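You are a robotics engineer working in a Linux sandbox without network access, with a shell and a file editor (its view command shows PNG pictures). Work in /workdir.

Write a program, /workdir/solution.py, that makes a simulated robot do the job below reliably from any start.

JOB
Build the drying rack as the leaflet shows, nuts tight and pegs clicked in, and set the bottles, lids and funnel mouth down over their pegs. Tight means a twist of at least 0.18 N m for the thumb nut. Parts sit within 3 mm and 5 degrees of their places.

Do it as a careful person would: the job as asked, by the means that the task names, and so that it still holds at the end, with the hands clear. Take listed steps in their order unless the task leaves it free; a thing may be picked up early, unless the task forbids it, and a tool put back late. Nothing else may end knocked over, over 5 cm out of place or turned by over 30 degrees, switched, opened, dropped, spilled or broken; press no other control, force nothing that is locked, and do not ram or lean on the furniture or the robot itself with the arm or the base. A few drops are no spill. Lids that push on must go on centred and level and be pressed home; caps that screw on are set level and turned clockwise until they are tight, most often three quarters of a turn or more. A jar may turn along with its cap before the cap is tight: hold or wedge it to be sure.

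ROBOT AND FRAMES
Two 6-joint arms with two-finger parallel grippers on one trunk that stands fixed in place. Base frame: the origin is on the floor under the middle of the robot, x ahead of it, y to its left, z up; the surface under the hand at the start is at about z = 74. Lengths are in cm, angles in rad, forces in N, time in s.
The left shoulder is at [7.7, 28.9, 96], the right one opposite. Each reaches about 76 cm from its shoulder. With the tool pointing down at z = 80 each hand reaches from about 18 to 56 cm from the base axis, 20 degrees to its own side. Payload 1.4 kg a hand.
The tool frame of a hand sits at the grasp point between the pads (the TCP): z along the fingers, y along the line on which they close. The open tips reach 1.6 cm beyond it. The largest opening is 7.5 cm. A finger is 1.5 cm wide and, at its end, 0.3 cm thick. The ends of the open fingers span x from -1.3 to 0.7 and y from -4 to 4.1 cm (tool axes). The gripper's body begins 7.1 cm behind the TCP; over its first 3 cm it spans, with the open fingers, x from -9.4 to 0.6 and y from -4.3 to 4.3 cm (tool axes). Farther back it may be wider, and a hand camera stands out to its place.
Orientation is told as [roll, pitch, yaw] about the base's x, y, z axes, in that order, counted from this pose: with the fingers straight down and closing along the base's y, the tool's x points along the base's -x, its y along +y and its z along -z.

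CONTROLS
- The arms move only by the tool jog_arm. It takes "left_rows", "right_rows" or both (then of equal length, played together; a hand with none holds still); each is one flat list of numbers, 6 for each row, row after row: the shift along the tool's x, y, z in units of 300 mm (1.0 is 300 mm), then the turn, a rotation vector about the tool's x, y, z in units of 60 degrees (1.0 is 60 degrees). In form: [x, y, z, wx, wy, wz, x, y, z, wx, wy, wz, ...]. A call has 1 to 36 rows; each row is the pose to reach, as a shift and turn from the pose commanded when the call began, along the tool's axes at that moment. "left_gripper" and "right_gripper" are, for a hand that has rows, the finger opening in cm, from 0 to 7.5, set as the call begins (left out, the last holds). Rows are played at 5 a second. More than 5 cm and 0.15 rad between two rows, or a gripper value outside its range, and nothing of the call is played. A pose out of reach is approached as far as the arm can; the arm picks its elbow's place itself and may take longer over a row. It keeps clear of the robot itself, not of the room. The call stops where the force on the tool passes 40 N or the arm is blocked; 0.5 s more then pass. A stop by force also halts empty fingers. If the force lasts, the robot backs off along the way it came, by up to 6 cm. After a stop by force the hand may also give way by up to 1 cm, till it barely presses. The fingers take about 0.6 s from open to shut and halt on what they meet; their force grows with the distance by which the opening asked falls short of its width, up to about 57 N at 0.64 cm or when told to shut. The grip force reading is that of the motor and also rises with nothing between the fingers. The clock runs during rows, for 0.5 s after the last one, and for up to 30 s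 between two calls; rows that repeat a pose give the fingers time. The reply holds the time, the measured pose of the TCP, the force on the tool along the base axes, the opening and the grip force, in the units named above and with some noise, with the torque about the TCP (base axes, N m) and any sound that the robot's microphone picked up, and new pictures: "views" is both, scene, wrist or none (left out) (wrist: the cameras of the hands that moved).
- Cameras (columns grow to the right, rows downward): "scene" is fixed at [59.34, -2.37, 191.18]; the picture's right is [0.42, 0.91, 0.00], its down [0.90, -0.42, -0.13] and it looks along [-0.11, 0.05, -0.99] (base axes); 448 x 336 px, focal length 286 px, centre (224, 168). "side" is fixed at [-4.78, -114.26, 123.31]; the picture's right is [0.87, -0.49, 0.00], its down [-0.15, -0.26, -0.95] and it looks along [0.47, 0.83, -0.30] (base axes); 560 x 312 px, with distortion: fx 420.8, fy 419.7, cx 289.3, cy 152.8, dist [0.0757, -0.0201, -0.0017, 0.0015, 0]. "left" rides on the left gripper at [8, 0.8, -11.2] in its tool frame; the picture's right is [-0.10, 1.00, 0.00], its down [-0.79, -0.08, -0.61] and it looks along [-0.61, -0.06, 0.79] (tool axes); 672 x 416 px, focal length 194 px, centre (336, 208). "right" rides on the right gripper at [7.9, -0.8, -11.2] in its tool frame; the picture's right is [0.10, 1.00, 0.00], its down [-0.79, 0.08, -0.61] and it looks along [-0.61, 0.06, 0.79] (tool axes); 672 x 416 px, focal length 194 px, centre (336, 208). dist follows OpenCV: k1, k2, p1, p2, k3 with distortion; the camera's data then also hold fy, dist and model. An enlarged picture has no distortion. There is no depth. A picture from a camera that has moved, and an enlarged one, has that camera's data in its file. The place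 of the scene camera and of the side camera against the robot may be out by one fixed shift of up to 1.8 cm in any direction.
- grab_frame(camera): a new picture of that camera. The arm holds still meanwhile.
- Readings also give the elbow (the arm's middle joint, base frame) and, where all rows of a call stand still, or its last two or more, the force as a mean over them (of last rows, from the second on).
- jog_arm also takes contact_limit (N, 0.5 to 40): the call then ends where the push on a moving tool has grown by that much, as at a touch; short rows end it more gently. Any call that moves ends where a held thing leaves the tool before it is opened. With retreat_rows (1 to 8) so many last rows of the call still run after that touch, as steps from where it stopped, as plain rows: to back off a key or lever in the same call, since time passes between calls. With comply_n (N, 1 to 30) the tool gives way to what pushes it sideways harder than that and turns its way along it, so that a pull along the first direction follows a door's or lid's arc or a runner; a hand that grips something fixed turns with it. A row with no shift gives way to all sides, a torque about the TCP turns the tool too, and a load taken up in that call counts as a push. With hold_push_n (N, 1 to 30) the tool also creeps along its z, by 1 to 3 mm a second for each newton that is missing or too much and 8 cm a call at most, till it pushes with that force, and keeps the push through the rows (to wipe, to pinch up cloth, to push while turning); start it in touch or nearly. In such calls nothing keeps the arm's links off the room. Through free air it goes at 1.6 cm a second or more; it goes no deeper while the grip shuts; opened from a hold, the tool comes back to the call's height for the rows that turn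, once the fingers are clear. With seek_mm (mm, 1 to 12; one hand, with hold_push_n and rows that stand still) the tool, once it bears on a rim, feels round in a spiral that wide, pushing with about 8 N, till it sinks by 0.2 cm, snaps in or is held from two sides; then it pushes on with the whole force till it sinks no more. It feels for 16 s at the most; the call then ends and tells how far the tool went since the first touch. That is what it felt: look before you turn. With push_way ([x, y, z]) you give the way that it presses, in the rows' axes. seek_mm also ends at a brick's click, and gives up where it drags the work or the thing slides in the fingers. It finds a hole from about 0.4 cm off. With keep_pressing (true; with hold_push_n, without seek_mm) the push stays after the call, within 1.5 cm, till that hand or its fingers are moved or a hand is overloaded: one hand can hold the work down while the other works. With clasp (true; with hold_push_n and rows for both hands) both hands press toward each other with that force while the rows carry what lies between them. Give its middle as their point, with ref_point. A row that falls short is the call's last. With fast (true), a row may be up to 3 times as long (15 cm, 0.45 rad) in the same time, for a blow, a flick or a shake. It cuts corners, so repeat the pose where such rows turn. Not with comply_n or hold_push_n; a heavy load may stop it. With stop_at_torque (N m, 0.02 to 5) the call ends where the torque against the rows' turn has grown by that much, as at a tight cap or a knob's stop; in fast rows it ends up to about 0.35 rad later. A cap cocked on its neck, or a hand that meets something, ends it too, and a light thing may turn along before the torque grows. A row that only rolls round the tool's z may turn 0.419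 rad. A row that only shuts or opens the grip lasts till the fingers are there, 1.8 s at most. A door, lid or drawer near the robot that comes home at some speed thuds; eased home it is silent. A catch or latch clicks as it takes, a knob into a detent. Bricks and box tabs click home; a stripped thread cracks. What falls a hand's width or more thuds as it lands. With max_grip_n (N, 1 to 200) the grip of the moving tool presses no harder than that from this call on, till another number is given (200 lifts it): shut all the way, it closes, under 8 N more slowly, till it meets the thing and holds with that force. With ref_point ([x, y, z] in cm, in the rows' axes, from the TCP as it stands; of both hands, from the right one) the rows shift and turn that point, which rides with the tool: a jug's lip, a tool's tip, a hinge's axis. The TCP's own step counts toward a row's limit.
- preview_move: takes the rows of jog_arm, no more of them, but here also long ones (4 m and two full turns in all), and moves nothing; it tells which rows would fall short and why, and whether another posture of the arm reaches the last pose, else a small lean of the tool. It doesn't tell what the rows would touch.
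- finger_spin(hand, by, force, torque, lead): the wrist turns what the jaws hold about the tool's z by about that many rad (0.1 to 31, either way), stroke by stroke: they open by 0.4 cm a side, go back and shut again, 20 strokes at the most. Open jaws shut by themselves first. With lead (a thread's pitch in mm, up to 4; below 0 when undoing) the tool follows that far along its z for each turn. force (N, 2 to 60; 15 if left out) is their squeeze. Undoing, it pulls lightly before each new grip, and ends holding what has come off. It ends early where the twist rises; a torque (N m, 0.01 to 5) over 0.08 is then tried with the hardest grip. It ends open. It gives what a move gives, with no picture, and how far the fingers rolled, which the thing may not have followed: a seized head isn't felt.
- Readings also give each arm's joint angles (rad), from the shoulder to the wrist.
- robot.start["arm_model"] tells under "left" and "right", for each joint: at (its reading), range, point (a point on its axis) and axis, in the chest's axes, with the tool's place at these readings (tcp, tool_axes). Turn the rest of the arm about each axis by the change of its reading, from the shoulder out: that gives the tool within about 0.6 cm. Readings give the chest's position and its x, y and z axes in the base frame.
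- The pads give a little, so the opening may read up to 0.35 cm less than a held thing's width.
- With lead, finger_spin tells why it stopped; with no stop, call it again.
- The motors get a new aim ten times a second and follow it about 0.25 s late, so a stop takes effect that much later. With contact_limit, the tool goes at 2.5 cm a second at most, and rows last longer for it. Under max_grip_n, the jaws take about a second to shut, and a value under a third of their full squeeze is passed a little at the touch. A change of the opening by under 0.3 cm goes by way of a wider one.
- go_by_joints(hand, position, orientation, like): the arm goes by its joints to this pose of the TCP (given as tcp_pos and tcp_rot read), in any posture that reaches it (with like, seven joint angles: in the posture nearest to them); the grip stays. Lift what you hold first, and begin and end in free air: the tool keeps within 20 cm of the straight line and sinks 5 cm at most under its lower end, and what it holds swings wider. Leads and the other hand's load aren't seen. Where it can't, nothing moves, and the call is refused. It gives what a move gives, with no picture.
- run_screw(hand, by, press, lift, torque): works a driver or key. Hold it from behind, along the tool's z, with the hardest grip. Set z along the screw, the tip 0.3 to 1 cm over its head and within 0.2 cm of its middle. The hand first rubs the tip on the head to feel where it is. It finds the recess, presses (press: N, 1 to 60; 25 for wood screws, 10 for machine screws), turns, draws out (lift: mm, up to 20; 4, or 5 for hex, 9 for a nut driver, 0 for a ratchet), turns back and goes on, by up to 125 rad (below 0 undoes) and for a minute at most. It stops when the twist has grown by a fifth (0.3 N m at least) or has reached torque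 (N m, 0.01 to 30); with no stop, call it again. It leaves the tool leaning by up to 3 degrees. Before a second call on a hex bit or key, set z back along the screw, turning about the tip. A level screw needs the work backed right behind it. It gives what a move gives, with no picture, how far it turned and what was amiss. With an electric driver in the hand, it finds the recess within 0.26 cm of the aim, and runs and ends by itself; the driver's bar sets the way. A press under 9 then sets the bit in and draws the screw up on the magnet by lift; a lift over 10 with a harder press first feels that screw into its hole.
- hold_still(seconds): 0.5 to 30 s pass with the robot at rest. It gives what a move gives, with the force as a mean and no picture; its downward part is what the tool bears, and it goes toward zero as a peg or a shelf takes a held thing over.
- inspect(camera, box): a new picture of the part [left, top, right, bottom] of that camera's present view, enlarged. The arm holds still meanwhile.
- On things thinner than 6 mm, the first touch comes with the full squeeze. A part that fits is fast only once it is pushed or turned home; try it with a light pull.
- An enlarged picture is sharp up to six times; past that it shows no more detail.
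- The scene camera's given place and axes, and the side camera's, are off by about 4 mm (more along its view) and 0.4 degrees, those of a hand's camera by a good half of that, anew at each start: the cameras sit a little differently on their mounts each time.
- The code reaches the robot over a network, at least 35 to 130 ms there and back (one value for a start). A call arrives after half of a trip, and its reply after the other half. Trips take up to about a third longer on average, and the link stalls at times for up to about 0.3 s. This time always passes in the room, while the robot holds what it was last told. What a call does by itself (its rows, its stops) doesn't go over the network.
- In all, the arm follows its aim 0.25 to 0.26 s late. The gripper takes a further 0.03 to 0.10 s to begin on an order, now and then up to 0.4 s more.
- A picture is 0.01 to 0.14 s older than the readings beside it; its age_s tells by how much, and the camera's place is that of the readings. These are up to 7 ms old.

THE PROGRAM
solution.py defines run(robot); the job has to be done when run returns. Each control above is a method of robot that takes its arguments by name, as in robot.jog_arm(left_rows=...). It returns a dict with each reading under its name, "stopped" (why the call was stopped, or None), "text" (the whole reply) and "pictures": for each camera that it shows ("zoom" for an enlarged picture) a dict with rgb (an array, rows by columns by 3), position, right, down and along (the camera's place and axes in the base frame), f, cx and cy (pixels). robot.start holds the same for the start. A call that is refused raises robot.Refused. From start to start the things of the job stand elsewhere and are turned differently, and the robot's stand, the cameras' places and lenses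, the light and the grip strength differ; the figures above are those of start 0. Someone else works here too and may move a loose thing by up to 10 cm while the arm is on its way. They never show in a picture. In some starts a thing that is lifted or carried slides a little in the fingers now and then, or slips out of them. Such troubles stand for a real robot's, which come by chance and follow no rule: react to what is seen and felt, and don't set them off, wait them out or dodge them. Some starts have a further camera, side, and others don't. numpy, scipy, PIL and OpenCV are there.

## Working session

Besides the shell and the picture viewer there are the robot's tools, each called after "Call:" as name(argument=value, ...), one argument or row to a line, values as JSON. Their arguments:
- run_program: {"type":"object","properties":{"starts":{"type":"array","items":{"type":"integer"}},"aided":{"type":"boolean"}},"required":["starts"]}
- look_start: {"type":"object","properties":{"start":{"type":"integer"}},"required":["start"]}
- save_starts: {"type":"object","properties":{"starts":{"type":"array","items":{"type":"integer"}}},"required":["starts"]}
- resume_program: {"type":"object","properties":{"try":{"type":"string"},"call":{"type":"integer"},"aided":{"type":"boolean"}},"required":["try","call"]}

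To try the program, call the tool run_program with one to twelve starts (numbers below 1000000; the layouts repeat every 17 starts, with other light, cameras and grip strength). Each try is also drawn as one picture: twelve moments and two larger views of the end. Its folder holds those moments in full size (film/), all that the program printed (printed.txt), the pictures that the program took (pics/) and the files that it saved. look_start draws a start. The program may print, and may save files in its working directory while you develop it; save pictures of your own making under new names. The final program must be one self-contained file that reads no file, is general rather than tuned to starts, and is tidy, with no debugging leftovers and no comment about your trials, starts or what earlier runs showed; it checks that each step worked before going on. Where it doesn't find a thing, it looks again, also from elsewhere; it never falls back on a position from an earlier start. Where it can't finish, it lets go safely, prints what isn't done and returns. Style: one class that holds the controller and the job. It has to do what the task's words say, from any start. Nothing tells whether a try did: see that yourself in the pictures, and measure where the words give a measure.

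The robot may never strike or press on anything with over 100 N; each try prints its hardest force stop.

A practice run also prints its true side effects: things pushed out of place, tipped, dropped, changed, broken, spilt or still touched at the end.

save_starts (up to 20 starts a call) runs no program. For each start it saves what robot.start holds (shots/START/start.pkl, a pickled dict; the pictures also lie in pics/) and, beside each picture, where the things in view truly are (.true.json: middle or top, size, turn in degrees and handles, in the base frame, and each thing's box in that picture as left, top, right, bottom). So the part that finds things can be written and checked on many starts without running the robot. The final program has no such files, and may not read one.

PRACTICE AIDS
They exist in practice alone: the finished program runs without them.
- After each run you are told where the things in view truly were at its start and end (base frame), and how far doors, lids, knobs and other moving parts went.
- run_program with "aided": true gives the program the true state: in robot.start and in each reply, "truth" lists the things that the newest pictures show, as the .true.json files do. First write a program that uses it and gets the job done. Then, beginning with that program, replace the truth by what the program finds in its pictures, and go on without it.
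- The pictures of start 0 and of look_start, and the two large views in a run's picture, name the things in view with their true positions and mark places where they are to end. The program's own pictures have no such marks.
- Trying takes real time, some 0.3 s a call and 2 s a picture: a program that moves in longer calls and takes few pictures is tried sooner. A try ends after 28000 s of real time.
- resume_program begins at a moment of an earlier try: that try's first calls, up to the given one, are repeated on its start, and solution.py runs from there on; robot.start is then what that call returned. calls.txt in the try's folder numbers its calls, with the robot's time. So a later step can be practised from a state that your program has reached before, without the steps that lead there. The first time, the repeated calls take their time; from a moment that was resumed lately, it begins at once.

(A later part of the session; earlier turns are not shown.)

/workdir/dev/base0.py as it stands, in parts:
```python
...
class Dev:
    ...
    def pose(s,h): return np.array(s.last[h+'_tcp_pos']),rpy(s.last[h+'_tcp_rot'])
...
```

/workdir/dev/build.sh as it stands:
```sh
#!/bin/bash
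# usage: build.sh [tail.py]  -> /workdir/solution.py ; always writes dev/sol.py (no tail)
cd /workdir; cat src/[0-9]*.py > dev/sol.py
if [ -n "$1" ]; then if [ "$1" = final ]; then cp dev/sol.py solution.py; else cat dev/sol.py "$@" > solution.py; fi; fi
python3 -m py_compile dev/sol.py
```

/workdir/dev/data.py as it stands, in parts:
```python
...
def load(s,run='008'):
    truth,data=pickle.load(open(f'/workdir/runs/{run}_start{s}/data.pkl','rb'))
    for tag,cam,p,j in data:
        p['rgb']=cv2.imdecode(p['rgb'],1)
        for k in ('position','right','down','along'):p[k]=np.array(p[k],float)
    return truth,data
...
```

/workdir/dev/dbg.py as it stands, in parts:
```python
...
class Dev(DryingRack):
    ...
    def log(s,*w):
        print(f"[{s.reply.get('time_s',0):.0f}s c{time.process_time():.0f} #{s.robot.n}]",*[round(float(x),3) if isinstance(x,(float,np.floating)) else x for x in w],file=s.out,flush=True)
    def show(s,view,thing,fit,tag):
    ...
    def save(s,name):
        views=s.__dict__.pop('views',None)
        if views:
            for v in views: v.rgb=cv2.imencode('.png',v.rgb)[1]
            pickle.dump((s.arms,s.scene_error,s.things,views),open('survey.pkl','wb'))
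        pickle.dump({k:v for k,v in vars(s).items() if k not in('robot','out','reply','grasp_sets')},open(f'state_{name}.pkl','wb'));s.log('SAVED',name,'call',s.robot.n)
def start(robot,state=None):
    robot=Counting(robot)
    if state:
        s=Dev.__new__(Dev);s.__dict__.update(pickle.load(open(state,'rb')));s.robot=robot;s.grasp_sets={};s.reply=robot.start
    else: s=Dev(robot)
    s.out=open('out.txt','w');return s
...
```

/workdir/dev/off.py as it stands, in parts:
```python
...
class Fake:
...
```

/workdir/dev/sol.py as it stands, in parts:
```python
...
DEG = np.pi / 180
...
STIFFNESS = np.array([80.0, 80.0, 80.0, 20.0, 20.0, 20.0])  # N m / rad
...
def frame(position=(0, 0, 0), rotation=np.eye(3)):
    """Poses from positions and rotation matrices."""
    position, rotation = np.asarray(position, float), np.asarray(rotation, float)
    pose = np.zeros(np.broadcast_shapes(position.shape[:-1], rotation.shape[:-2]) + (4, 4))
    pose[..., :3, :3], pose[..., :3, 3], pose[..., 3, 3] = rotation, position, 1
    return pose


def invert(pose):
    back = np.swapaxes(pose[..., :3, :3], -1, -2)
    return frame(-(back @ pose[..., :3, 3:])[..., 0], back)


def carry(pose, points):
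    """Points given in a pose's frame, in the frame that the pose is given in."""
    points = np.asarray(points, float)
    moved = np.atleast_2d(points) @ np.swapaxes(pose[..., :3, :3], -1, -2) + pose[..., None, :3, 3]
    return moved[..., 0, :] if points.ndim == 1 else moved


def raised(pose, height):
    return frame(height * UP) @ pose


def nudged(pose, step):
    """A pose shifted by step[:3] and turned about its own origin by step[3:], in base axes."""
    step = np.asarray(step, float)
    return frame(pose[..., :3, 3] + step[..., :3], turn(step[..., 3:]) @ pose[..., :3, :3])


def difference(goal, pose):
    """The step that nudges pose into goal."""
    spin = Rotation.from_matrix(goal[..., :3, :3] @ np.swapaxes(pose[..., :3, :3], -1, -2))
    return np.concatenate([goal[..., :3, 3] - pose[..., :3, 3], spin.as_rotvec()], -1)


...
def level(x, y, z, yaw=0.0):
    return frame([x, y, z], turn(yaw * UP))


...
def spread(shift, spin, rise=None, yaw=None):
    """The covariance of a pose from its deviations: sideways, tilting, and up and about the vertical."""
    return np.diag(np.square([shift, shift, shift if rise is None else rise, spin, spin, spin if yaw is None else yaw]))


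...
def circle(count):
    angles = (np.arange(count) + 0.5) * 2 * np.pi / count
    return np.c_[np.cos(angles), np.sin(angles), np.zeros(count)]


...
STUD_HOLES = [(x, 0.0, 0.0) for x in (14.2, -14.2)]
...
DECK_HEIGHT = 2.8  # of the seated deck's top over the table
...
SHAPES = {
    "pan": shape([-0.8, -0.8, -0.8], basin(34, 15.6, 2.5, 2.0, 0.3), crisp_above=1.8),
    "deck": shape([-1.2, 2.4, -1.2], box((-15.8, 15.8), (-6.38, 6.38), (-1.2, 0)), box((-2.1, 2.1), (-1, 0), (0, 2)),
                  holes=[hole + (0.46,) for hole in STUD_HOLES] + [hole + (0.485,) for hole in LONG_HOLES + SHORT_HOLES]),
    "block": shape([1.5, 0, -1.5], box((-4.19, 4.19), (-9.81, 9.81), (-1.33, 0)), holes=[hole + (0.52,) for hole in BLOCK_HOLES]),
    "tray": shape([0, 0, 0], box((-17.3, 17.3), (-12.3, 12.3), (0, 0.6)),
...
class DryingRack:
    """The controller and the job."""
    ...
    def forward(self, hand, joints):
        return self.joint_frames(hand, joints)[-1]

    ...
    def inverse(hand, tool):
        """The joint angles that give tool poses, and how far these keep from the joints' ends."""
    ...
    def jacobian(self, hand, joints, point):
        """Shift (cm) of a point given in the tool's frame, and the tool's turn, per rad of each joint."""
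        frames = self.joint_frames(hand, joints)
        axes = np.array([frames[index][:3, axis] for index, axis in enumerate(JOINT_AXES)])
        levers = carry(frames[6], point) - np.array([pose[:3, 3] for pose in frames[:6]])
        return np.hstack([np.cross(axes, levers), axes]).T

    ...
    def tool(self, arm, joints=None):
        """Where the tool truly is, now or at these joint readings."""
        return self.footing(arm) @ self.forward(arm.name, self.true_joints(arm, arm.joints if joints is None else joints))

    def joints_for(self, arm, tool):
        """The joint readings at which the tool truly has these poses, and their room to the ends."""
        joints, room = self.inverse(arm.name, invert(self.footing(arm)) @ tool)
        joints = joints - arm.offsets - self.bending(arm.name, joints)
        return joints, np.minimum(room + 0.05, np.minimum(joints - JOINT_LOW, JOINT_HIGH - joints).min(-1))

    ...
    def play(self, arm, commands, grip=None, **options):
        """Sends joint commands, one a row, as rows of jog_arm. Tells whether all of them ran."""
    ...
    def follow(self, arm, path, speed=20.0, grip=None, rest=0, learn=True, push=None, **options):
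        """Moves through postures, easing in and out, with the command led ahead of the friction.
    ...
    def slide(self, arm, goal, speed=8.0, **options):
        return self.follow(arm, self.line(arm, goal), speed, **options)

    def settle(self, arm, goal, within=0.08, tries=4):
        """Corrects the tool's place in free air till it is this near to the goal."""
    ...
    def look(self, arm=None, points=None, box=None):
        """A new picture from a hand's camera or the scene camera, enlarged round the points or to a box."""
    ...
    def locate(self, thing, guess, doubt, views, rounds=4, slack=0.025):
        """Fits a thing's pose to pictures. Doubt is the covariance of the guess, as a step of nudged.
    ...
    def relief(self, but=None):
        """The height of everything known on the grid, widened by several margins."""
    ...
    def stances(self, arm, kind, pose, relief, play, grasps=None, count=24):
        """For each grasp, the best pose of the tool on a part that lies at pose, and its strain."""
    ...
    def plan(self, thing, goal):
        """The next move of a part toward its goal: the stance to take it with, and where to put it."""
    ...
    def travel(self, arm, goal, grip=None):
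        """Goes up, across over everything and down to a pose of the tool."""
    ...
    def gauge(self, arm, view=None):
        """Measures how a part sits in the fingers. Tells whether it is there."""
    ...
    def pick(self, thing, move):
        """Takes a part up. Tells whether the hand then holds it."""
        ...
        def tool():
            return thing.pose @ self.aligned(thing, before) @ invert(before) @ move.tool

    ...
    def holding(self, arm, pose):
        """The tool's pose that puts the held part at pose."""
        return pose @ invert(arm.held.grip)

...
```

```bash
cd /workdir; cat > /tmp/a.py <<'E'
from off import *
L,P=pickle.load(open('/workdir/runs/014_start13/L.pkl','rb'))
s=DryingRack(Fake(13))
print(L[0][3],L[0][2])
for tag,c,q,r in L:
    j=np.array(r['left_joint angles'])[[0,1,3,4,5,6]];j=j*[-1,1,1,1,1,-1]+[0,0,-np.pi/2,0,-np.pi/2,0]
    print(tag,np.degrees(c-L[0][1])[1:4],'e ik',np.degrees(c-q)[1:4],'e read',np.degrees(c-j),'pose diff',difference(s.forward('left',q),s.forward('left',j))*[1,1,1,57,57,57])
for p in P: print(p)
E
dev/py /tmp/a.py
```

```text
{'left_tcp_pos': [43.0, -3.37, 88.1], 'left_tcp_rot': [0.032, -0.284, -1.508], 'left_ft_force': [2.6, -2.5, 1.2], 'left_moment': [0.04, -0.04, 0.06], 'left_finger_gap': 2.46, 'left_grip_force': 0.1, 'left_joint angles': [0.735, 0.876, 0.0, 0.951, 1.087, 1.396, -0.747], 'left_elbow': [22.5, 15.09, 112.91], "left joints allow a turn about the tool's z of": [1.222, -2.793]} [-0.74  0.87 -0.62  1.08 -0.17  0.75]
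2 [0. 0. 0.] e ik [-0.78 -0.53  0.53] e read [ 0.19 -0.89 -0.34  0.4  -0.22  0.35] pose diff [-0.01  0.01  0.    0.03 -0.1  -0.07]
2 [0.   0.25 0.  ] e ik [-0.85 -0.02  0.11] e read [ 0.19 -0.72 -0.2   0.17 -0.17  0.23] pose diff [ 0.03 -0.01 -0.03  0.06 -0.    0.11]
2 [0.  0.5 0. ] e ik [-0.85  0.26  0.07] e read [ 0.19 -0.72  0.05  0.17 -0.22  0.35] pose diff [ 0.02 -0.03 -0.01  0.02  0.   -0.02]
2 [0.   0.75 0.  ] e ik [-0.62 -0.02  0.25] e read [ 0.19 -0.72  0.01  0.17 -0.17  0.35] pose diff [ 0.04 -0.01  0.07 -0.08 -0.13 -0.03]
2 [0. 1. 0.] e ik [-0.52 -0.39  0.38] e read [ 0.19 -0.49 -0.37  0.29 -0.17  0.35] pose diff [ 0.04  0.01 -0.04 -0.01 -0.05  0.  ]
2 [0.   1.25 0.  ] e ik [-0.51 -0.15  0.36] e read [ 0.19 -0.49 -0.12  0.29 -0.17  0.23] pose diff [ 0.05  0.04 -0.03 -0.01 -0.02  0.11]
2 [0.  1.5 0. ] e ik [-0.32 -0.51  0.44] e read [ 0.19 -0.37 -0.33  0.29 -0.22  0.35] pose diff [ 0.02  0.03 -0.04  0.05 -0.08 -0.  ]
2 [0.   1.25 0.  ] e ik [-0.43  0.   -0.21] e read [ 0.19 -0.37 -0.12 -0.23 -0.22  0.23] pose diff [ 0.04 -0.02  0.01  0.01 -0.09  0.11]
2 [0. 1. 0.] e ik [-0.31 -0.55  0.44] e read [ 0.07 -0.37 -0.37  0.29 -0.17  0.23] pose diff [-0.02 -0.02 -0.03  0.02 -0.05  0.03]
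2 [0.   0.75 0.  ] e ik [-0.37 -0.48  0.15] e read [ 0.19 -0.37 -0.51  0.06 -0.22  0.23] pose diff [ 0.05 -0.02  0.01 -0.04 -0.09  0.13]
2 [0.  0.5 0. ] e ik [-0.34 -0.38  0.08] e read [ 0.19 -0.37 -0.35  0.   -0.22  0.23] pose diff [ 0.06  0.02  0.01 -0.09 -0.02  0.12]
2 [0.   0.25 0.  ] e ik [-0.34 -0.41  0.33] e read [ 0.19 -0.37 -0.32  0.29 -0.22  0.35] pose diff [-0.01  0.01 -0.01 -0.02  0.02 -0.07]
2 [0. 0. 0.] e ik [-0.41 -0.44  0.11] e read [ 0.07 -0.37 -0.57  0.17 -0.22  0.23] pose diff [-0.02 -0.05  0.03 -0.05  0.03  0.03]
2 [ 0.   -0.25  0.  ] e ik [-0.38 -0.33  0.03] e read [ 0.07 -0.31 -0.42  0.06 -0.22  0.35] pose diff [-0.01 -0.04 -0.02 -0.03  0.01 -0.13]
2 [ 0.  -0.5  0. ] e ik [-0.33 -0.36  0.  ] e read [ 0.07 -0.31 -0.32  0.   -0.22  0.23] pose diff [-0.03 -0.01 -0.03 -0.01  0.08  0.03]
2 [ 0.   -0.75  0.  ] e ik [-0.37  0.05  0.17] e read [ 0.07 -0.31 -0.    0.17 -0.22  0.35] pose diff [-0.02 -0.05 -0.02  0.02 -0.03 -0.13]
2 [ 0. -1.  0.] e ik [-0.32 -0.37  0.2 ] e read [ 0.07 -0.31 -0.36  0.17 -0.22  0.35] pose diff [-0.01 -0.04 -0.   -0.06 -0.   -0.16]
3 [ 0.   -0.25  0.25] e ik [-0.35 -0.28  0.36] e read [ 0.19 -0.31 -0.3   0.31 -0.22  0.35] pose diff [ 0.06  0.03 -0.01  0.   -0.07  0.03]
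3 [ 0.   -0.25  0.5 ] e ik [-0.35 -0.23  0.56] e read [ 0.19 -0.31 -0.3   0.56 -0.22  0.35] pose diff [ 0.06  0.03  0.01  0.   -0.07  0.03]
3 [ 0.   -0.25  0.75] e ik [-0.34 -0.27  0.79] e read [ 0.07 -0.31 -0.3   0.81 -0.22  0.23] pose diff [-0.01 -0.02 -0.   -0.01  0.02  0.01]
3 [ 0.   -0.25  1.  ] e ik [-0.27 -0.34  0.66] e read [ 0.07 -0.31 -0.3   0.66 -0.05  0.23] pose diff [ 0.    0.02  0.02 -0.01  0.    0.05]
3 [ 0.   -0.25  1.25] e ik [-0.22 -0.39  0.95] e read [ 0.07 -0.31 -0.3   0.91 -0.17  0.23] pose diff [-0.01  0.    0.04 -0.08  0.02  0.04]
3 [ 0.   -0.25  1.5 ] e ik [-0.23 -0.15 -0.07] e read [ 0.07 -0.2  -0.19 -0.05 -0.17  0.23] pose diff [ 0.    0.   -0.01 -0.1   0.11 -0.01]
3 [ 0.   -0.25  1.75] e ik [-0.17 -0.25  0.3 ] e read [-0.04 -0.2  -0.19  0.2  -0.17  0.23] pose diff [-0.03 -0.06  0.   -0.09  0.   -0.03]
3 [ 0.   -0.25  1.5 ] e ik [-0.2  -0.26  0.05] e read [ 0.07 -0.31 -0.19 -0.05 -0.17  0.23] pose diff [ 0.03  0.    0.07 -0.17 -0.03  0.06]
3 [ 0.   -0.25  1.25] e ik [-0.35  0.16 -0.27] e read [ 0.07 -0.2  -0.07 -0.18 -0.17  0.06] pose diff [ 0.03 -0.04 -0.02  0.01 -0.   -0.04]
3 [ 0.   -0.25  1.  ] e ik [-0.26 -0.07 -0.32] e read [-0.04 -0.2  -0.07 -0.32 -0.05  0.06] pose diff [-0.05 -0.04 -0.05  0.11  0.   -0.01]
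3 [ 0.   -0.25  0.75] e ik [-0.34  0.09 -0.58] e read [ 0.07 -0.31 -0.07 -0.45 -0.17  0.06] pose diff [-0.01 -0.02  0.05 -0.02  0.02 -0.02]
3 [ 0.   -0.25  0.5 ] e ik [-0.18 -0.16 -0.15] e read [ 0.07 -0.31 -0.07 -0.24 -0.17  0.06] pose diff [ 0.01 -0.02  0.07 -0.09 -0.1  -0.01]
3 [ 0.   -0.25  0.25] e ik [-0.19 -0.16 -0.4 ] e read [-0.04 -0.31 -0.07 -0.49 -0.17  0.06] pose diff [-0.03 -0.06  0.06 -0.09 -0.1  -0.12]
3 [ 0.   -0.25  0.  ] e ik [-0.35 -0.13 -0.18] e read [ 0.07 -0.2  -0.3   0.   -0.17  0.06] pose diff [ 0.    0.03 -0.05  0.06  0.13 -0.06]
3 [ 0.   -0.25 -0.25] e ik [-0.28 -0.26 -0.28] e read [-0.04 -0.31 -0.3  -0.25 -0.17  0.06] pose diff [-0.03 -0.06  0.05 -0.13  0.04 -0.11]
3 [ 0.   -0.25 -0.5 ] e ik [-0.16 -0.37 -0.  ] e read [-0.04 -0.2  -0.19 -0.1  -0.17  0.06] pose diff [-0.05 -0.01 -0.05  0.03  0.05  0.02]
3 [ 0.   -0.25 -0.75] e ik [-0.13 -0.46 -0.18] e read [-0.04 -0.2  -0.3  -0.35 -0.17  0.06] pose diff [-0.04 -0.05 -0.01 -0.05 -0.04  0.02]
1 [ 0.25 -0.25  0.  ] e ik [ 0.14 -0.5   0.46] e read [ 0.07  0.05 -0.19  0.17 -0.17  0.06] pose diff [ 0.    0.01 -0.06 -0.07 -0.01  0.1 ]
1 [ 0.5  -0.25  0.  ] e ik [ 0.27 -0.26  0.24] e read [ 0.07  0.3  -0.19  0.17 -0.17  0.06] pose diff [ 0.    0.01 -0.06  0.04 -0.   -0.07]
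1 [ 0.75 -0.25  0.  ] e ik [ 0.45 -0.01 -0.23] e read [ 0.19  0.44 -0.07 -0.23 -0.17  0.06] pose diff [ 0.04  0.01  0.04 -0.07 -0.02  0.13]
1 [ 1.   -0.25  0.  ] e ik [ 0.69 -0.4   0.2 ] e read [-0.04  0.63 -0.42  0.17 -0.05  0.06] pose diff [-0.01 -0.05  0.06 -0.05 -0.09 -0.07]
1 [ 1.25 -0.25  0.  ] e ik [ 0.96 -0.45  0.19] e read [ 0.07  0.88 -0.42  0.06 -0.17  0.06] pose diff [ 0.02 -0.05  0.06 -0.15 -0.1   0.02]
1 [ 1.5  -0.25  0.  ] e ik [ 1.06 -0.4   0.09] e read [ 0.07  1.01 -0.42  0.06 -0.17  0.06] pose diff [ 0.04  0.01  0.05 -0.06 -0.07  0.04]
1 [ 1.75 -0.25  0.  ] e ik [ 1.03 -1.1   0.59] e read [ 0.07  1.03 -1.1   0.57 -0.17  0.06] pose diff [-0.04 -0.06 -0.   -0.07  0.04 -0.07]
1 [ 1.5  -0.25  0.  ] e ik [ 0.68 -0.39  0.13] e read [ 0.07  0.61 -0.3   0.06 -0.17  0.06] pose diff [-0.01 -0.02  0.02 -0.1   0.01 -0.04]
1 [ 1.25 -0.25  0.  ] e ik [ 0.3  -0.18  0.24] e read [ 0.07  0.36 -0.19  0.29 -0.17  0.06] pose diff [-0.04 -0.01 -0.05  0.03  0.09 -0.1 ]
1 [ 1.   -0.25  0.  ] e ik [ 0.07 -0.24  0.13] e read [ 0.07  0.11 -0.19  0.17 -0.17  0.06] pose diff [-0.04  0.02 -0.06  0.06  0.12 -0.02]
1 [ 0.75 -0.25  0.  ] e ik [-0.17 -0.33  0.29] e read [-0.04 -0.14 -0.3   0.29 -0.05  0.06] pose diff [-0.04 -0.03 -0.04  0.03  0.04 -0.11]
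1 [ 0.5  -0.25  0.  ] e ik [-0.4  -0.31  0.25] e read [ 0.07 -0.39 -0.3   0.29 -0.05  0.06] pose diff [ 0.01  0.04 -0.01  0.03  0.04  0.  ]
1 [ 0.25 -0.25  0.  ] e ik [-0.69 -0.17  0.09] e read [ 0.07 -0.64 -0.3   0.17 -0.17  0.06] pose diff [-0.03 -0.05  0.01 -0.02  0.04 -0.02]
1 [ 0.   -0.25  0.  ] e ik [-0.74 -0.39  0.33] e read [ 0.07 -0.77 -0.3   0.29 -0.17  0.06] pose diff [-0.    0.02 -0.01 -0.09  0.08  0.01]
1 [-0.25 -0.25  0.  ] e ik [-1.06 -0.19 -0.04] e read [ 0.07 -1.02 -0.3   0.06 -0.17  0.06] pose diff [-0.01 -0.02  0.02 -0.02  0.04 -0.02]
1 [-0.5  -0.25  0.  ] e ik [-1.23  0.25 -0.23] e read [ 0.07 -1.22  0.21 -0.23 -0.17  0.06] pose diff [-0.02 -0.03  0.01 -0.04  0.02 -0.02]
1 [-0.75 -0.25  0.  ] e ik [-0.78  0.    0.25] e read [ 0.07 -0.72 -0.02  0.29 -0.17  0.06] pose diff [-0.01  0.01 -0.04  0.    0.09 -0.04]
h [ 0.   -0.25  0.  ] e ik [ 0.02 -0.23  0.18] e read [ 0.07  0.09 -0.3   0.29 -0.17  0.06] pose diff [-0.04 -0.01 -0.03  0.07  0.09  0.02]
h [ 0.   -0.25  0.  ] e ik [ 0.02 -0.23  0.18] e read [ 0.07  0.09 -0.3   0.29 -0.17  0.06] pose diff [-0.04 -0.01 -0.03  0.07  0.09  0.02]
h [ 0.   -0.25  0.  ] e ik [ 0.02 -0.23  0.18] e read [ 0.07  0.09 -0.3   0.29 -0.17  0.06] pose diff [-0.04 -0.01 -0.03  0.07  0.09  0.02]
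h [ 0.   -0.25  0.  ] e ik [ 0.02 -0.23  0.18] e read [ 0.07  0.09 -0.3   0.29 -0.17  0.06] pose diff [-0.04 -0.01 -0.03  0.07  0.09  0.02]
{'position': array([42.92,  7.46, 97.43]), 'right': array([ 1.  , -0.02,  0.07]), 'down': array([-0.07, -0.58,  0.81]), 'along': array([ 0.02, -0.82, -0.58]), 'f': 193.8, 'cx': 336.0, 'cy': 208.0, 'age_s': 0.038}
{'position': array([42.92,  7.46, 97.43]), 'right': array([ 1.  , -0.02,  0.07]), 'down': array([-0.07, -0.58,  0.81]), 'along': array([ 0.02, -0.82, -0.58]), 'f': 193.8, 'cx': 336.0, 'cy': 208.0, 'age_s': 0.039}
{'position': array([42.92,  7.46, 97.43]), 'right': array([ 1.  , -0.02,  0.07]), 'down': array([-0.07, -0.58,  0.81]), 'along': array([ 0.02, -0.82, -0.58]), 'f': 193.8, 'cx': 336.0, 'cy': 208.0, 'age_s': 0.037}
{'position': array([42.92,  7.46, 97.43]), 'right': array([ 1.  , -0.02,  0.07]), 'down': array([-0.07, -0.58,  0.81]), 'along': array([ 0.02, -0.82, -0.58]), 'f': 193.8, 'cx': 336.0, 'cy': 208.0, 'age_s': 0.038}
```

```bash
cd /workdir; cat > dev/t_b.py <<'E'
def begin(robot): return start(robot,'/workdir/runs/009_start13/state_deck.pkl')
def steps(s):
    a=s.arms['left'];rng=np.random.default_rng(1);L=[]
    s.slide(a,raised(s.tool(a),3))
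    base=a.command.copy();P=s.forward('left',base);top=s.inverse('left',raised(P,1.2))[0]
    B=np.array([.25,.8,.45,.45,.4,.35])*DEG
    def dith(n,amp,per,decay):
        k=np.arange(1,n+1);w=np.cos(2*np.pi*k/per)*amp*(np.linspace(1,0,n)**decay)
        return w[:,None]*B
    V={'A':np.linspace(top,base,4)[1:],'B':np.linspace(top,base,9)[1:]}
    V['C']=V['B']+dith(8,2,2,.6);V['D']=V['B']+dith(8,4,2,.6)
    V['E']=base+dith(8,3,2,1);V['F']=base+dith(12,2.5,4,1);V['G']=base+dith(6,6,2,1)
    for name,rows in V.items():
        E=[]
        for i in range(6):
            r=top+rng.normal(0,.7,6)*DEG
            s.play(a,[(r+a.command)/2,r,r,top]);s.play(a,rows)
            E.append(np.r_[difference(s.forward('left',a.joints),P)*[1,1,1,57,57,57],np.degrees(base-a.joints)])
        s.log(name,'mean',np.mean(E,0),'std',np.std(E,0))
E
dev/build.sh dev/dbg.py dev/t_b.py
```

```text
(no output)
```

Call:
resume_program(
  try="009_start13",
  call=98,
)

```text
start 13: the program ran to its end; ended at 264 s after 85 calls; force stops 0; side effects: none; picture: runs/015_start13/film.png
truly, at the start (base frame, cm): drip pan middle [43.6, -3.0, 76.0], turned -90.0 degrees; peg deck middle [41.2, 24.7, 76.2], turned -2.0 degrees; wide-mouth bottle middle [30.3, -28.1, 76.7], turned 90.0 degrees; deep lid middle [43.0, 35.7, 75.9], turned -16.0 degrees; wide-mouth bottle middle [30.3, -35.7, 76.7], turned 90.0 degrees; deep lid middle [61.4, 49.0, 75.3], turned -71.0 degrees; wide-mouth bottle middle [30.3, -43.3, 76.7], turned 90.0 degrees; deep lid middle [29.5, 6.0, 75.3], turned 129.0 degrees; small funnel middle [55.1, 36.2, 77.9], turned -95.0 degrees; thumb nut middle [51.6, -45.8, 75.4], turned 138.0 degrees; thumb nut middle [56.6, -17.0, 74.8], turned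 -91.0 degrees; long peg middle [57.6, -33.4, 78.0], turned 42.0 degrees; long peg middle [22.1, -12.4, 77.4], turned -97.0 degrees; long peg middle [20.3, -38.3, 77.4], turned 174.0 degrees; long peg middle [40.2, -52.8, 77.4], turned -103.0 degrees; short peg middle [51.0, -35.0, 76.2], turned -97.0 degrees
truly, at the end (base frame, cm): drip pan middle [43.6, -3.0, 76.0], turned -90.0 degrees; peg deck middle [43.7, -3.0, 77.2], turned -90.0 degrees; wide-mouth bottle middle [30.3, -28.1, 76.7], turned 90.0 degrees; deep lid middle [43.0, 35.7, 75.9], turned -16.0 degrees; wide-mouth bottle middle [30.3, -35.7, 76.7], turned 90.0 degrees; deep lid middle [61.4, 49.0, 75.3], turned -71.0 degrees; wide-mouth bottle middle [30.3, -43.3, 76.7], turned 90.0 degrees; deep lid middle [29.5, 6.0, 75.3], turned 129.0 degrees; small funnel middle [55.1, 36.2, 77.9], turned -95.0 degrees; thumb nut middle [51.6, -45.8, 75.4], turned 138.0 degrees; thumb nut middle [56.6, -17.0, 74.8], turned -91.0 degrees; long peg middle [57.6, -33.4, 78.0], turned 42.0 degrees; long peg middle [22.1, -12.4, 77.4], turned -97.0 degrees; long peg middle [20.3, -38.3, 77.4], turned 174.0 degrees; long peg middle [40.2, -52.8, 77.4], turned -103.0 degrees; short peg middle [51.0, -35.0, 76.2], turned -97.0 degrees
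```

```bash
cd /workdir; cat $(ls -d runs/* | tail -1)/out.txt | cut -d']' -f2- 
```

```text
 A mean [-0.02  0.03 -0.03  0.28  0.13  0.    0.04 -0.27  0.45 -0.46 -0.12  0.01] std [0.1  0.11 0.4  0.34 0.37 0.18 0.1  0.42 0.32 0.21 0.06 0.16]
 B mean [ 0.01  0.06  0.27 -0.13 -0.03  0.12 -0.08  0.3   0.07 -0.25  0.07  0.05] std [0.08 0.07 0.17 0.17 0.19 0.08 0.04 0.05 0.36 0.2  0.2  0.05]
 C mean [ 0.01  0.04  0.11 -0.12 -0.01  0.08 -0.06  0.2  -0.12  0.01  0.07  0.04] std [0.09 0.1  0.11 0.11 0.12 0.08 0.05 0.23 0.61 0.3  0.03 0.07]
 D mean [ 0.03  0.05  0.    0.08  0.02  0.11 -0.05 -0.05  0.1  -0.11 -0.06  0.05] std [0.14 0.06 0.25 0.14 0.17 0.13 0.14 0.08 0.51 0.42 0.06 0.09]
 E mean [-0.1   0.11 -0.23  0.27  0.19  0.06  0.01 -0.02 -0.44  0.15 -0.09  0.05] std [0.06 0.05 0.13 0.1  0.11 0.07 0.04 0.13 0.35 0.22 0.04 0.08]
 F mean [ 0.    0.09 -0.09  0.05  0.02  0.1  -0.07  0.11 -0.4   0.24 -0.04  0.02] std [0.1  0.07 0.16 0.12 0.14 0.09 0.11 0.15 0.35 0.2  0.09 0.08]
 G mean [-0.07  0.06 -0.01  0.02  0.03 -0.05 -0.    0.23 -0.44  0.16  0.02 -0.05] std [0.12 0.09 0.16 0.27 0.18 0.09 0.07 0.25 0.43 0.16 0.11 0.11]
 END
```

```bash
cd /workdir; cat dev/ed.py; cat > dev/t_b.py <<'E'
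def begin(robot): return start(robot,'/workdir/runs/009_start%d/state_survey.pkl'%ST)
D=[1,1,1,57,57,57]
def steps(s):
    deck = s.deck = next(thing for thing in s.things if thing.kind == "deck")
    seat = raised(s.pan.pose, DECK_HEIGHT)
    if seat[0, 1] < 0: seat = seat @ level(0, 0, 0, np.pi)
    move = s.plan(deck, seat);arm = move.arm
    s.pick(deck, move)
    s.travel(arm, s.holding(arm, raised(seat, 5.0)))
    s.slide(arm, s.holding(arm, raised(seat, 3.0)), 5.0)
    s.gauge(arm)
    view = s.look(None, carry(deck.pose, SHAPES["deck"].corners))
    fit = s.locate(deck, deck.pose, spread(0.3, 0.002, 0.05, 0.02), [view], 5)
    s.show(view, deck, fit, "scene")
    deck.grip = invert(s.tool(arm)) @ fit.pose
    s.seat=seat;s.save('hover')
E
echo "ST=3" > /tmp/st.py; dev/build.sh dev/dbg.py /tmp/st.py dev/t_b.py
```

```text
def sub(f,*pairs):
    f='/workdir/'+f;s=open(f).read()
    for a,b in zip(pairs[::2],pairs[1::2]):
        assert a in s,(f,a)
        s=s.replace(a,b)
    open(f,'w').write(s)
```

Call:
resume_program(
  try="009_start3",
  call=69,
)

```text
start 3: the program ran to its end; ended at 80 s after 14 calls; force stops 0; side effects: dr deck is still touched; picture: runs/016_start3/film.png
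truly, at the start (base frame, cm): drip pan middle [53.6, 12.0, 76.0], turned -90.0 degrees; peg deck middle [51.1, 40.2, 76.2], turned 0.0 degrees; wide-mouth bottle middle [38.9, -11.7, 76.7], turned 90.0 degrees; deep lid middle [44.4, 51.1, 75.9], turned 93.0 degrees; wide-mouth bottle middle [38.9, -19.3, 76.7], turned 90.0 degrees; deep lid middle [63.7, 61.3, 75.3], turned 82.0 degrees; wide-mouth bottle middle [38.9, -26.9, 76.7], turned 90.0 degrees; deep lid middle [31.0, 36.6, 75.3], turned -42.0 degrees; small funnel middle [65.0, 51.6, 77.9], turned -84.0 degrees; thumb nut middle [60.0, -18.6, 75.4], turned 95.0 degrees; thumb nut middle [69.5, -21.1, 74.8], turned 138.0 degrees; long peg middle [33.7, 5.1, 77.4], turned 41.0 degrees; long peg middle [56.4, -35.2, 77.4], turned -80.0 degrees; long peg middle [68.2, -2.4, 77.4], turned 91.0 degrees; long peg middle [39.7, -1.4, 77.4], turned 177.0 degrees; short peg middle [38.0, 3.7, 75.6], turned -7.0 degrees
truly, at the end (base frame, cm): drip pan middle [53.6, 12.0, 76.0], turned -90.0 degrees; peg deck middle [53.7, 12.0, 80.3], turned -90.0 degrees; wide-mouth bottle middle [38.9, -11.7, 76.7], turned 90.0 degrees; deep lid middle [44.4, 51.1, 75.9], turned 93.0 degrees; wide-mouth bottle middle [38.9, -19.3, 76.7], turned 90.0 degrees; deep lid middle [63.7, 61.3, 75.3], turned 82.0 degrees; wide-mouth bottle middle [38.9, -26.9, 76.7], turned 90.0 degrees; deep lid middle [31.0, 36.6, 75.3], turned -42.0 degrees; small funnel middle [65.0, 51.6, 77.9], turned -84.0 degrees; thumb nut middle [60.0, -18.6, 75.4], turned 95.0 degrees; thumb nut middle [69.5, -21.1, 74.8], turned 138.0 degrees; long peg middle [33.7, 5.1, 77.4], turned 41.0 degrees; long peg middle [56.4, -35.2, 77.4], turned -80.0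 degrees; long peg middle [68.2, -2.4, 77.4], turned 91.0 degrees; long peg middle [39.7, -1.4, 77.4], turned 177.0 degrees; short peg middle [38.0, 3.7, 75.6], turned -7.0 degrees
```

```bash
cd /workdir; cat $(ls -d runs/* | tail -1)/out.txt; tail -1 $(ls -d runs/* | tail -1)/calls.txt
```

```text
[61s c1 #0] travel left 1 2.0
[65s c1 #2]   (1) examine deck score 0.87 107 moved [ 0.01 -0.06  0.   -0.04  0.04 -0.  ]
[67s c1 #5]   (2) examine deck score 0.83 82 moved [ 0.01 -0.03 -0.03 -0.02 -0.07 -0.02]
[68s c1 #6] at grasp [ 0.09  0.03  0.    0.02 -0.23 -0.03]
[71s c1 #8] shut 1.17 1.0 49.9
[73s c1 #10]   (3) gauge deck score 0.89 95 moved [ 0.01  0.05 -0.03  0.04  0.12  0.01]
[73s c1 #10] travel left 2 2.0
[79s c1 #13]   (4) gauge deck score 0.89 95 moved [-0.    0.   -0.    0.01  0.11  0.  ]
[79s c2 #14]   (5) scene deck score 0.68 128 moved [-0.09  0.11  0.05 -0.02 -0.01 -0.05]
[79s c2 #14] SAVED hover call 14
[79s c2 #14] END
83 79.7 s inspect
```

```bash
cd /workdir; cat > dev/t_b.py <<'E'
def begin(robot): return start(robot,'/workdir/runs/016_start3/state_hover.pkl')
D=[1,1,1,57,57,57]
def steps(s):
    deck=s.deck;arm=next(a for a in s.arms.values() if a.held);seat=s.seat;rng=np.random.default_rng(0)
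    def ends(): return (carry(s.tool(arm)@deck.grip,STUD_HOLES)-carry(seat,STUD_HOLES))
    for trial in range(5):
        err=rng.normal(0,1,6)*[.1,.1,0,0,0,.003]*(trial>0)
        goal=nudged(seat,err)
        s.slide(arm,s.holding(arm,raised(goal,3.3)),4);s.gauge(arm) if 0 else 0
        s.settle(arm,s.holding(arm,raised(goal,2.75)),.12,3)
        s.log('trial',trial,err*D,ends().ravel())
        pt=carry(deck.grip,np.zeros(3));entry=raised(goal,2.35)
        s.slide(arm,s.holding(arm,entry),2,push=(pt,0,6));s.log(' touch',ends().ravel())
        for k,r in enumerate((.15,.25,.35,.45,.55,.3,.4)):
            if ends()[:,2].max()<2.05: break
            ang=np.linspace(0,2*np.pi,13)[1:]*(-1)**k+k
            poses=nudged(entry,np.c_[r*np.cos(ang),r*np.sin(ang),np.zeros((12,4))])
            s.follow(arm,s.joints_for(arm,s.holding(arm,poses))[0],speed=2*np.pi*r/1.6,push=(pt,6,6))
            s.log(' wiggle',r,ends().ravel())
        for h in (1.2,0):
            s.slide(arm,s.holding(arm,raised(goal,h)),2,push=(pt,3,3));s.log(' down',ends().ravel())
            if ends()[:,2].max()>2.05: break
        s.slide(arm,s.holding(arm,raised(goal,3.5)),3,learn=False);s.log(' up',ends().ravel())
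E
dev/build.sh dev/dbg.py dev/t_b.py
```

```text
(no output)
```

Call:
resume_program(
  try="016_start3",
  call=83,
)

```text
start 3: the program ran to its end; ended at 218 s after 64 calls; force stops 0; side effects: dr deck is still touched; picture: runs/017_start3/film.png
truly, at the start (base frame, cm): drip pan middle [53.6, 12.0, 76.0], turned -90.0 degrees; peg deck middle [51.1, 40.2, 76.2], turned 0.0 degrees; wide-mouth bottle middle [38.9, -11.7, 76.7], turned 90.0 degrees; deep lid middle [44.4, 51.1, 75.9], turned 93.0 degrees; wide-mouth bottle middle [38.9, -19.3, 76.7], turned 90.0 degrees; deep lid middle [63.7, 61.3, 75.3], turned 82.0 degrees; wide-mouth bottle middle [38.9, -26.9, 76.7], turned 90.0 degrees; deep lid middle [31.0, 36.6, 75.3], turned -42.0 degrees; small funnel middle [65.0, 51.6, 77.9], turned -84.0 degrees; thumb nut middle [60.0, -18.6, 75.4], turned 95.0 degrees; thumb nut middle [69.5, -21.1, 74.8], turned 138.0 degrees; long peg middle [33.7, 5.1, 77.4], turned 41.0 degrees; long peg middle [56.4, -35.2, 77.4], turned -80.0 degrees; long peg middle [68.2, -2.4, 77.4], turned 91.0 degrees; long peg middle [39.7, -1.4, 77.4], turned 177.0 degrees; short peg middle [38.0, 3.7, 75.6], turned -7.0 degrees
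truly, at the end (base frame, cm): drip pan middle [53.6, 12.0, 76.0], turned -90.0 degrees; peg deck middle [53.5, 11.8, 80.5], turned -90.0 degrees; wide-mouth bottle middle [38.9, -11.7, 76.7], turned 90.0 degrees; deep lid middle [44.4, 51.1, 75.9], turned 93.0 degrees; wide-mouth bottle middle [38.9, -19.3, 76.7], turned 90.0 degrees; deep lid middle [63.7, 61.3, 75.3], turned 82.0 degrees; wide-mouth bottle middle [38.9, -26.9, 76.7], turned 90.0 degrees; deep lid middle [31.0, 36.6, 75.3], turned -42.0 degrees; small funnel middle [65.0, 51.6, 77.9], turned -84.0 degrees; thumb nut middle [60.0, -18.6, 75.4], turned 95.0 degrees; thumb nut middle [69.5, -21.1, 74.8], turned 138.0 degrees; long peg middle [33.7, 5.1, 77.4], turned 41.0 degrees; long peg middle [56.4, -35.2, 77.4], turned -80.0 degrees; long peg middle [68.2, -2.4, 77.4], turned 91.0 degrees; long peg middle [39.7, -1.4, 77.4], turned 177.0 degrees; short peg middle [38.0, 3.7, 75.6], turned -7.0 degrees
```

```bash
cd /workdir; cat $(ls -d runs/* | tail -1)/out.txt | cut -d']' -f2-
```

```text
 trial 0 [ 0. -0.  0.  0. -0.  0.] [-0.06  0.12  2.69 -0.18  0.12  2.67]
  touch [-0.14  0.31  1.46 -0.27  0.3   2.28]
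  wiggle 0.15 [-0.1   0.37  1.29 -0.24  0.35  2.25]
  wiggle 0.25 [-0.12  0.4   1.25 -0.24  0.38  2.21]
  wiggle 0.35 [-0.07  0.43  1.18 -0.2   0.41  2.12]
  wiggle 0.45 [-0.04  0.47  1.16 -0.22  0.45  2.1 ]
  wiggle 0.55 [-0.4  -0.01  0.46 -0.28 -0.02  0.83]
  down [-0.16  0.11  0.83 -0.06  0.11  0.93]
  down [-0.17 -0.02  0.2  -0.07 -0.02  0.09]
  up [-0.08  0.04  3.04  0.02  0.04  3.13]
 trial 1 [ 0.13  0.09 -0.   -0.   -0.    0.01] [0.13 0.08 2.75 0.08 0.08 2.59]
  touch [ 0.15 -0.03  2.42  0.11 -0.03  2.12]
  wiggle 0.15 [ 0.13 -0.04  2.43  0.12 -0.04  2.13]
  wiggle 0.25 [ 0.15 -0.02  2.46  0.12 -0.02  2.13]
  wiggle 0.35 [ 0.22 -0.    2.52  0.14 -0.    2.17]
  wiggle 0.45 [0.16 0.08 2.51 0.17 0.08 2.22]
  wiggle 0.55 [ 0.04 -0.2   2.37 -0.1  -0.21  2.18]
  wiggle 0.3 [ 0.1  -0.34  2.44 -0.03 -0.34  2.19]
  wiggle 0.4 [ 0.13 -0.25  2.36  0.24 -0.26  2.17]
  down [ 0.15 -0.18  2.49  0.27 -0.18  2.19]
  up [-0.06  0.13  3.38 -0.05  0.13  3.53]
 trial 2 [-0.23 -0.02 -0.   -0.   -0.   -0.05] [ 0.   -0.11  2.89 -0.1  -0.11  2.9 ]
  touch [-0.25  0.26  1.99 -0.35  0.26  2.14]
  wiggle 0.15 [-0.15  0.38  1.78 -0.33  0.37  2.15]
  wiggle 0.25 [-0.17  0.41  1.72 -0.31  0.41  2.09]
  wiggle 0.35 [-0.08  0.48  1.57 -0.27  0.47  2.11]
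  wiggle 0.45 [-0.12  0.49  1.46 -0.24  0.48  2.03]
  down [-0.11  0.4   1.4  -0.21  0.39  2.  ]
  down [-0.12  0.4   0.96 -0.2   0.38  1.79]
  up [-0.24  0.11  3.48 -0.12  0.11  3.49]
 trial 3 [ 0.04  0.1  -0.    0.   -0.    0.06] [0.12 0.15 2.82 0.08 0.15 2.66]
  touch [ 0.15 -0.13  2.53  0.05 -0.14  2.03]
  wiggle 0.15 [ 0.14 -0.14  2.48  0.08 -0.15  2.06]
  wiggle 0.25 [ 0.13 -0.12  2.52  0.08 -0.13  2.07]
  wiggle 0.35 [ 0.19 -0.03  2.53  0.04 -0.04  2.14]
  wiggle 0.45 [0.19 0.07 2.51 0.02 0.07 2.18]
  wiggle 0.55 [-0.03 -0.2   2.39 -0.01 -0.2   2.14]
  wiggle 0.3 [-0.05 -0.32  2.43  0.04 -0.33  2.16]
  wiggle 0.4 [ 0.03 -0.29  2.4   0.06 -0.29  2.15]
  down [ 0.09 -0.17  2.52  0.11 -0.17  2.22]
  up [-0.49  0.22  2.84 -0.47  0.22  2.98]
 trial 4 [ 0.09  0.01 -0.   -0.   -0.    0.04] [-0.22 -0.08  2.65 -0.15 -0.08  2.55]
  touch [-0.23 -0.    2.38 -0.24 -0.    2.24]
  wiggle 0.15 [-0.26 -0.05  2.37 -0.14 -0.05  2.2 ]
  wiggle 0.25 [-0.23  0.01  2.38 -0.12  0.01  2.19]
  wiggle 0.35 [-0.13  0.04  2.41 -0.1   0.04  2.25]
  wiggle 0.45 [-0.03  0.07  2.43 -0.03  0.07  2.24]
  wiggle 0.55 [-0.16 -0.05  2.39  0.02 -0.05  2.2 ]
  wiggle 0.3 [-0.06 -0.18  2.42  0.08 -0.18  2.28]
  wiggle 0.4 [-0.01 -0.11  2.36  0.08 -0.11  2.19]
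  down [ 0.01 -0.12  2.43  0.06 -0.12  2.21]
  up [-0.2   0.04  3.36 -0.14  0.04  3.4 ]
 END
```

```bash
cd /workdir; cat > dev/t_b.py <<'E'
def begin(robot): return start(robot,'/workdir/runs/016_start3/state_hover.pkl')
D=[1,1,1,57,57,57]
def steps(s):
    deck=s.deck;arm=next(a for a in s.arms.values() if a.held);seat=s.seat;rng=np.random.default_rng(0)
    def ends(): return (carry(s.tool(arm)@deck.grip,STUD_HOLES)-carry(seat,STUD_HOLES))
    def rub(poses,pt,forces):
        q=s.joints_for(arm,s.holding(arm,poses))[0]
        s.play(arm,q+arm.bias-np.asarray(forces)[:,None]*s.jacobian(arm.name,q[0],pt)[2]/100/STIFFNESS);arm.lean=np.zeros(6)
    def measure():
        s.gauge(arm)
        view = s.look(None, carry(deck.pose, SHAPES["deck"].corners))
        fit = s.locate(deck, deck.pose, spread(0.3, 0.002, 0.05, 0.02), [view], 5)
        s.show(view, deck, fit, "scene");deck.grip = invert(s.tool(arm)) @ fit.pose
        f=s.locate(s.pan,s.pan.pose,spread(.2,1e-3,1e-3,.01),[view],4);s.log('pan',f.score,f.points,difference(f.pose,s.pan.pose)*D)
    for trial in range(5):
        err=rng.normal(0,1,6)*[.1,.1,0,0,0,.003]*(trial>0)
        goal=nudged(seat,err)
        s.slide(arm,s.holding(arm,raised(goal,3.3)),4);measure()
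        s.settle(arm,s.holding(arm,raised(goal,2.75)),.12,3)
        s.log('trial',trial,err*D,ends().ravel())
        pt=carry(deck.grip,np.zeros(3));entry=raised(goal,2.4)
        for k,r in enumerate((.0,.15,.25,.35,.2,.3,.4)):
            n=16 if r else 6
            ang=np.linspace(0,2*np.pi,n)*(-1)**k+k
            rub(nudged(entry,np.c_[r*np.cos(ang),r*np.sin(ang),np.zeros((n,4))]),pt,np.tile([-2,9],n//2))
            s.log(' wiggle',r,ends().ravel())
            if ends()[:,2].max()<1.95: break
        for h in (1.2,0):
            s.slide(arm,s.holding(arm,raised(goal,h)),2,push=(pt,3,3));s.log(' down',ends().ravel())
            if ends()[:,2].max()>1.95: break
        s.slide(arm,s.holding(arm,raised(goal,3.5)),3,learn=False)
E
dev/build.sh dev/dbg.py dev/t_b.py
```

```text
(no output)
```

Call:
resume_program(
  try="016_start3",
  call=83,
)

```text
start 3: the program ran to its end; ended at 141 s after 50 calls; force stops 0; side effects: dr deck is still touched; picture: runs/018_start3/film.png
truly, at the start (base frame, cm): drip pan middle [53.6, 12.0, 76.0], turned -90.0 degrees; peg deck middle [51.1, 40.2, 76.2], turned 0.0 degrees; wide-mouth bottle middle [38.9, -11.7, 76.7], turned 90.0 degrees; deep lid middle [44.4, 51.1, 75.9], turned 93.0 degrees; wide-mouth bottle middle [38.9, -19.3, 76.7], turned 90.0 degrees; deep lid middle [63.7, 61.3, 75.3], turned 82.0 degrees; wide-mouth bottle middle [38.9, -26.9, 76.7], turned 90.0 degrees; deep lid middle [31.0, 36.6, 75.3], turned -42.0 degrees; small funnel middle [65.0, 51.6, 77.9], turned -84.0 degrees; thumb nut middle [60.0, -18.6, 75.4], turned 95.0 degrees; thumb nut middle [69.5, -21.1, 74.8], turned 138.0 degrees; long peg middle [33.7, 5.1, 77.4], turned 41.0 degrees; long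 peg middle [56.4, -35.2, 77.4], turned -80.0 degrees; long peg middle [68.2, -2.4, 77.4], turned 91.0 degrees; long peg middle [39.7, -1.4, 77.4], turned 177.0 degrees; short peg middle [38.0, 3.7, 75.6], turned -7.0 degrees
truly, at the end (base frame, cm): drip pan middle [53.6, 12.0, 76.0], turned -90.0 degrees; peg deck middle [53.8, 11.9, 80.3], turned -90.0 degrees; wide-mouth bottle middle [38.9, -11.7, 76.7], turned 90.0 degrees; deep lid middle [44.4, 51.1, 75.9], turned 93.0 degrees; wide-mouth bottle middle [38.9, -19.3, 76.7], turned 90.0 degrees; deep lid middle [63.7, 61.3, 75.3], turned 82.0 degrees; wide-mouth bottle middle [38.9, -26.9, 76.7], turned 90.0 degrees; deep lid middle [31.0, 36.6, 75.3], turned -42.0 degrees; small funnel middle [65.0, 51.6, 77.9], turned -84.0 degrees; thumb nut middle [60.0, -18.6, 75.4], turned 95.0 degrees; thumb nut middle [69.5, -21.1, 74.8], turned 138.0 degrees; long peg middle [33.7, 5.1, 77.4], turned 41.0 degrees; long peg middle [56.4, -35.2, 77.4], turned -80.0 degrees; long peg middle [68.2, -2.4, 77.4], turned 91.0 degrees; long peg middle [39.7, -1.4, 77.4], turned 177.0 degrees; short peg middle [38.0, 3.7, 75.6], turned -7.0 degrees
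```

```bash
cd /workdir; cat $(ls -d runs/* | tail -1)/out.txt | cut -d']' -f2-
```

```text
   (6) gauge deck score 0.89 95 moved [ 0.09 -0.11 -0.05  0.02 -0.01  0.05]
   (7) scene deck score 0.65 125 moved [-0.09  0.06  0.05 -0.03 -0.01 -0.16]
 pan 0.599 74 [-0.19  0.08 -0.    0.    0.    0.01]
 trial 0 [ 0. -0.  0.  0. -0.  0.] [-0.21  0.08  2.46 -0.18  0.08  2.49]
  wiggle 0.0 [-0.14  0.27  0.52 -0.17  0.27  0.93]
  down [-0.14  0.08  0.31 -0.13  0.08  0.59]
  down [0.08 0.01 0.02 0.02 0.01 0.05]
   (8) gauge deck score 0.89 95 moved [ 0.09 -0.06 -0.06  0.03  0.02  0.19]
   (9) scene deck score 0.69 124 moved [-0.13  0.1   0.05 -0.03 -0.01  0.  ]
 pan 0.587 73 [-0.18  0.07 -0.    0.    0.    0.05]
 trial 1 [ 0.13  0.09 -0.   -0.   -0.    0.01] [0.36 0.03 3.05 0.4  0.03 2.95]
  wiggle 0.0 [-0.16  0.3   0.45 -0.24  0.3   0.73]
  down [-0.13  0.18  0.11 -0.12  0.18  0.2 ]
  down [ 0.03  0.16 -0.01  0.01  0.16  0.03]
   (10) gauge deck score 0.89 95 moved [ 0.13 -0.1  -0.05  0.    0.01  0.06]
   (11) scene deck score 0.68 125 moved [-0.13  0.12  0.04 -0.03 -0.   -0.04]
 pan 0.587 74 [-0.18  0.07 -0.   -0.    0.    0.06]
 trial 2 [-0.23 -0.02 -0.   -0.   -0.   -0.05] [-0.18  0.01  2.66 -0.18  0.01  2.66]
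  wiggle 0.0 [-0.46  0.11  2.23 -0.43  0.11  2.36]
  wiggle 0.15 [-0.37  0.1   2.21 -0.36  0.1   2.34]
  wiggle 0.25 [-0.34  0.35  0.14 -0.34  0.35  0.36]
  down [-0.25  0.22  0.74 -0.24  0.22  0.82]
  down [-0.24  0.22 -0.05 -0.23  0.22 -0.02]
   (12) gauge deck score 0.89 95 moved [ 0.13 -0.12 -0.03  0.01  0.03  0.1 ]
   (13) scene deck score 0.64 125 moved [-0.11  0.16  0.05 -0.02 -0.01 -0.07]
 pan 0.598 73 [-0.18  0.08 -0.    0.    0.    0.03]
 trial 3 [ 0.04  0.1  -0.    0.   -0.    0.06] [-0.02  0.02  2.84  0.07  0.02  2.78]
  wiggle 0.0 [-0.26  0.27  0.59 -0.21  0.27  0.86]
  down [-0.16  0.22  0.11 -0.2   0.22  0.13]
  down [-0.1   0.2  -0.04 -0.13  0.2  -0.02]
   (14) gauge deck score 0.9 95 moved [ 0.11 -0.16 -0.05  0.05  0.03  0.06]
   (15) scene deck score 0.71 127 moved [-0.13  0.12  0.05 -0.03 -0.01 -0.07]
 pan 0.583 73 [-0.19  0.07 -0.    0.    0.    0.05]
 trial 4 [ 0.09  0.01 -0.   -0.   -0.    0.04] [ 0.01  0.04  2.82 -0.    0.04  2.82]
  wiggle 0.0 [-0.24  0.28  0.5  -0.26  0.28  0.91]
  down [-0.17  0.18  0.22 -0.19  0.18  0.49]
  down [ 0.01  0.15 -0.01 -0.02  0.15  0.25]
 END
```

```bash
cd /workdir; cat > dev/t_b.py <<'E'
def begin(robot): return start(robot,'/workdir/runs/009_start13/state_deck.pkl')
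D=[1,1,1,57,57,57]
def steps(s):
    deck=s.deck
    nut=[t for t in s.things if t.kind=='nut'][1]
    goal=deck.pose@frame(STUD_HOLES[0])
    s.log(goal[:3,3]);move=s.plan(nut,raised(goal,1.2));arm=move.arm
    s.log(arm.name,move.cost,move.direct,move.grasp[:3,2:].T,move.tool[:3,2:].T)
    s.log('pick',s.pick(nut,move))
    end=s.stances(arm,'nut',raised(goal,1.2),s.relief(nut),1.0,Record(tools=invert(nut.grip)[None],widths=np.array([move.width])))
    s.log(end.costs,end.tools[0][:3,2:].T,np.degrees(s.joints_for(arm,end.tools[0])[0]))
    s.travel(arm,raised(end.tools[0],2.0));s.gauge(arm)
    s.slide(arm,raised(end.tools[0],0.7))
    view=s.look(arm,goal[:3,3]+circle(8)*4)
    s.gauge(arm,view)
    fit=s.locate(deck,deck.pose,spread(.25,.003,.15,.005),[view],5);s.show(view,deck,fit,'deck')
    s.goal=goal;s.end=end.tools[0];s.save('hover')
E
dev/build.sh dev/dbg.py dev/t_b.py
cat > dev/last.sh <<'E'
#!/bin/bash
cd /workdir; d=$(ls -d runs/* | tail -1); echo $d; cat $d/out.txt | cut -c1-${1:-220}; tail -1 $d/calls.txt
E
chmod +x dev/last.sh
```

```text
(no output)
```

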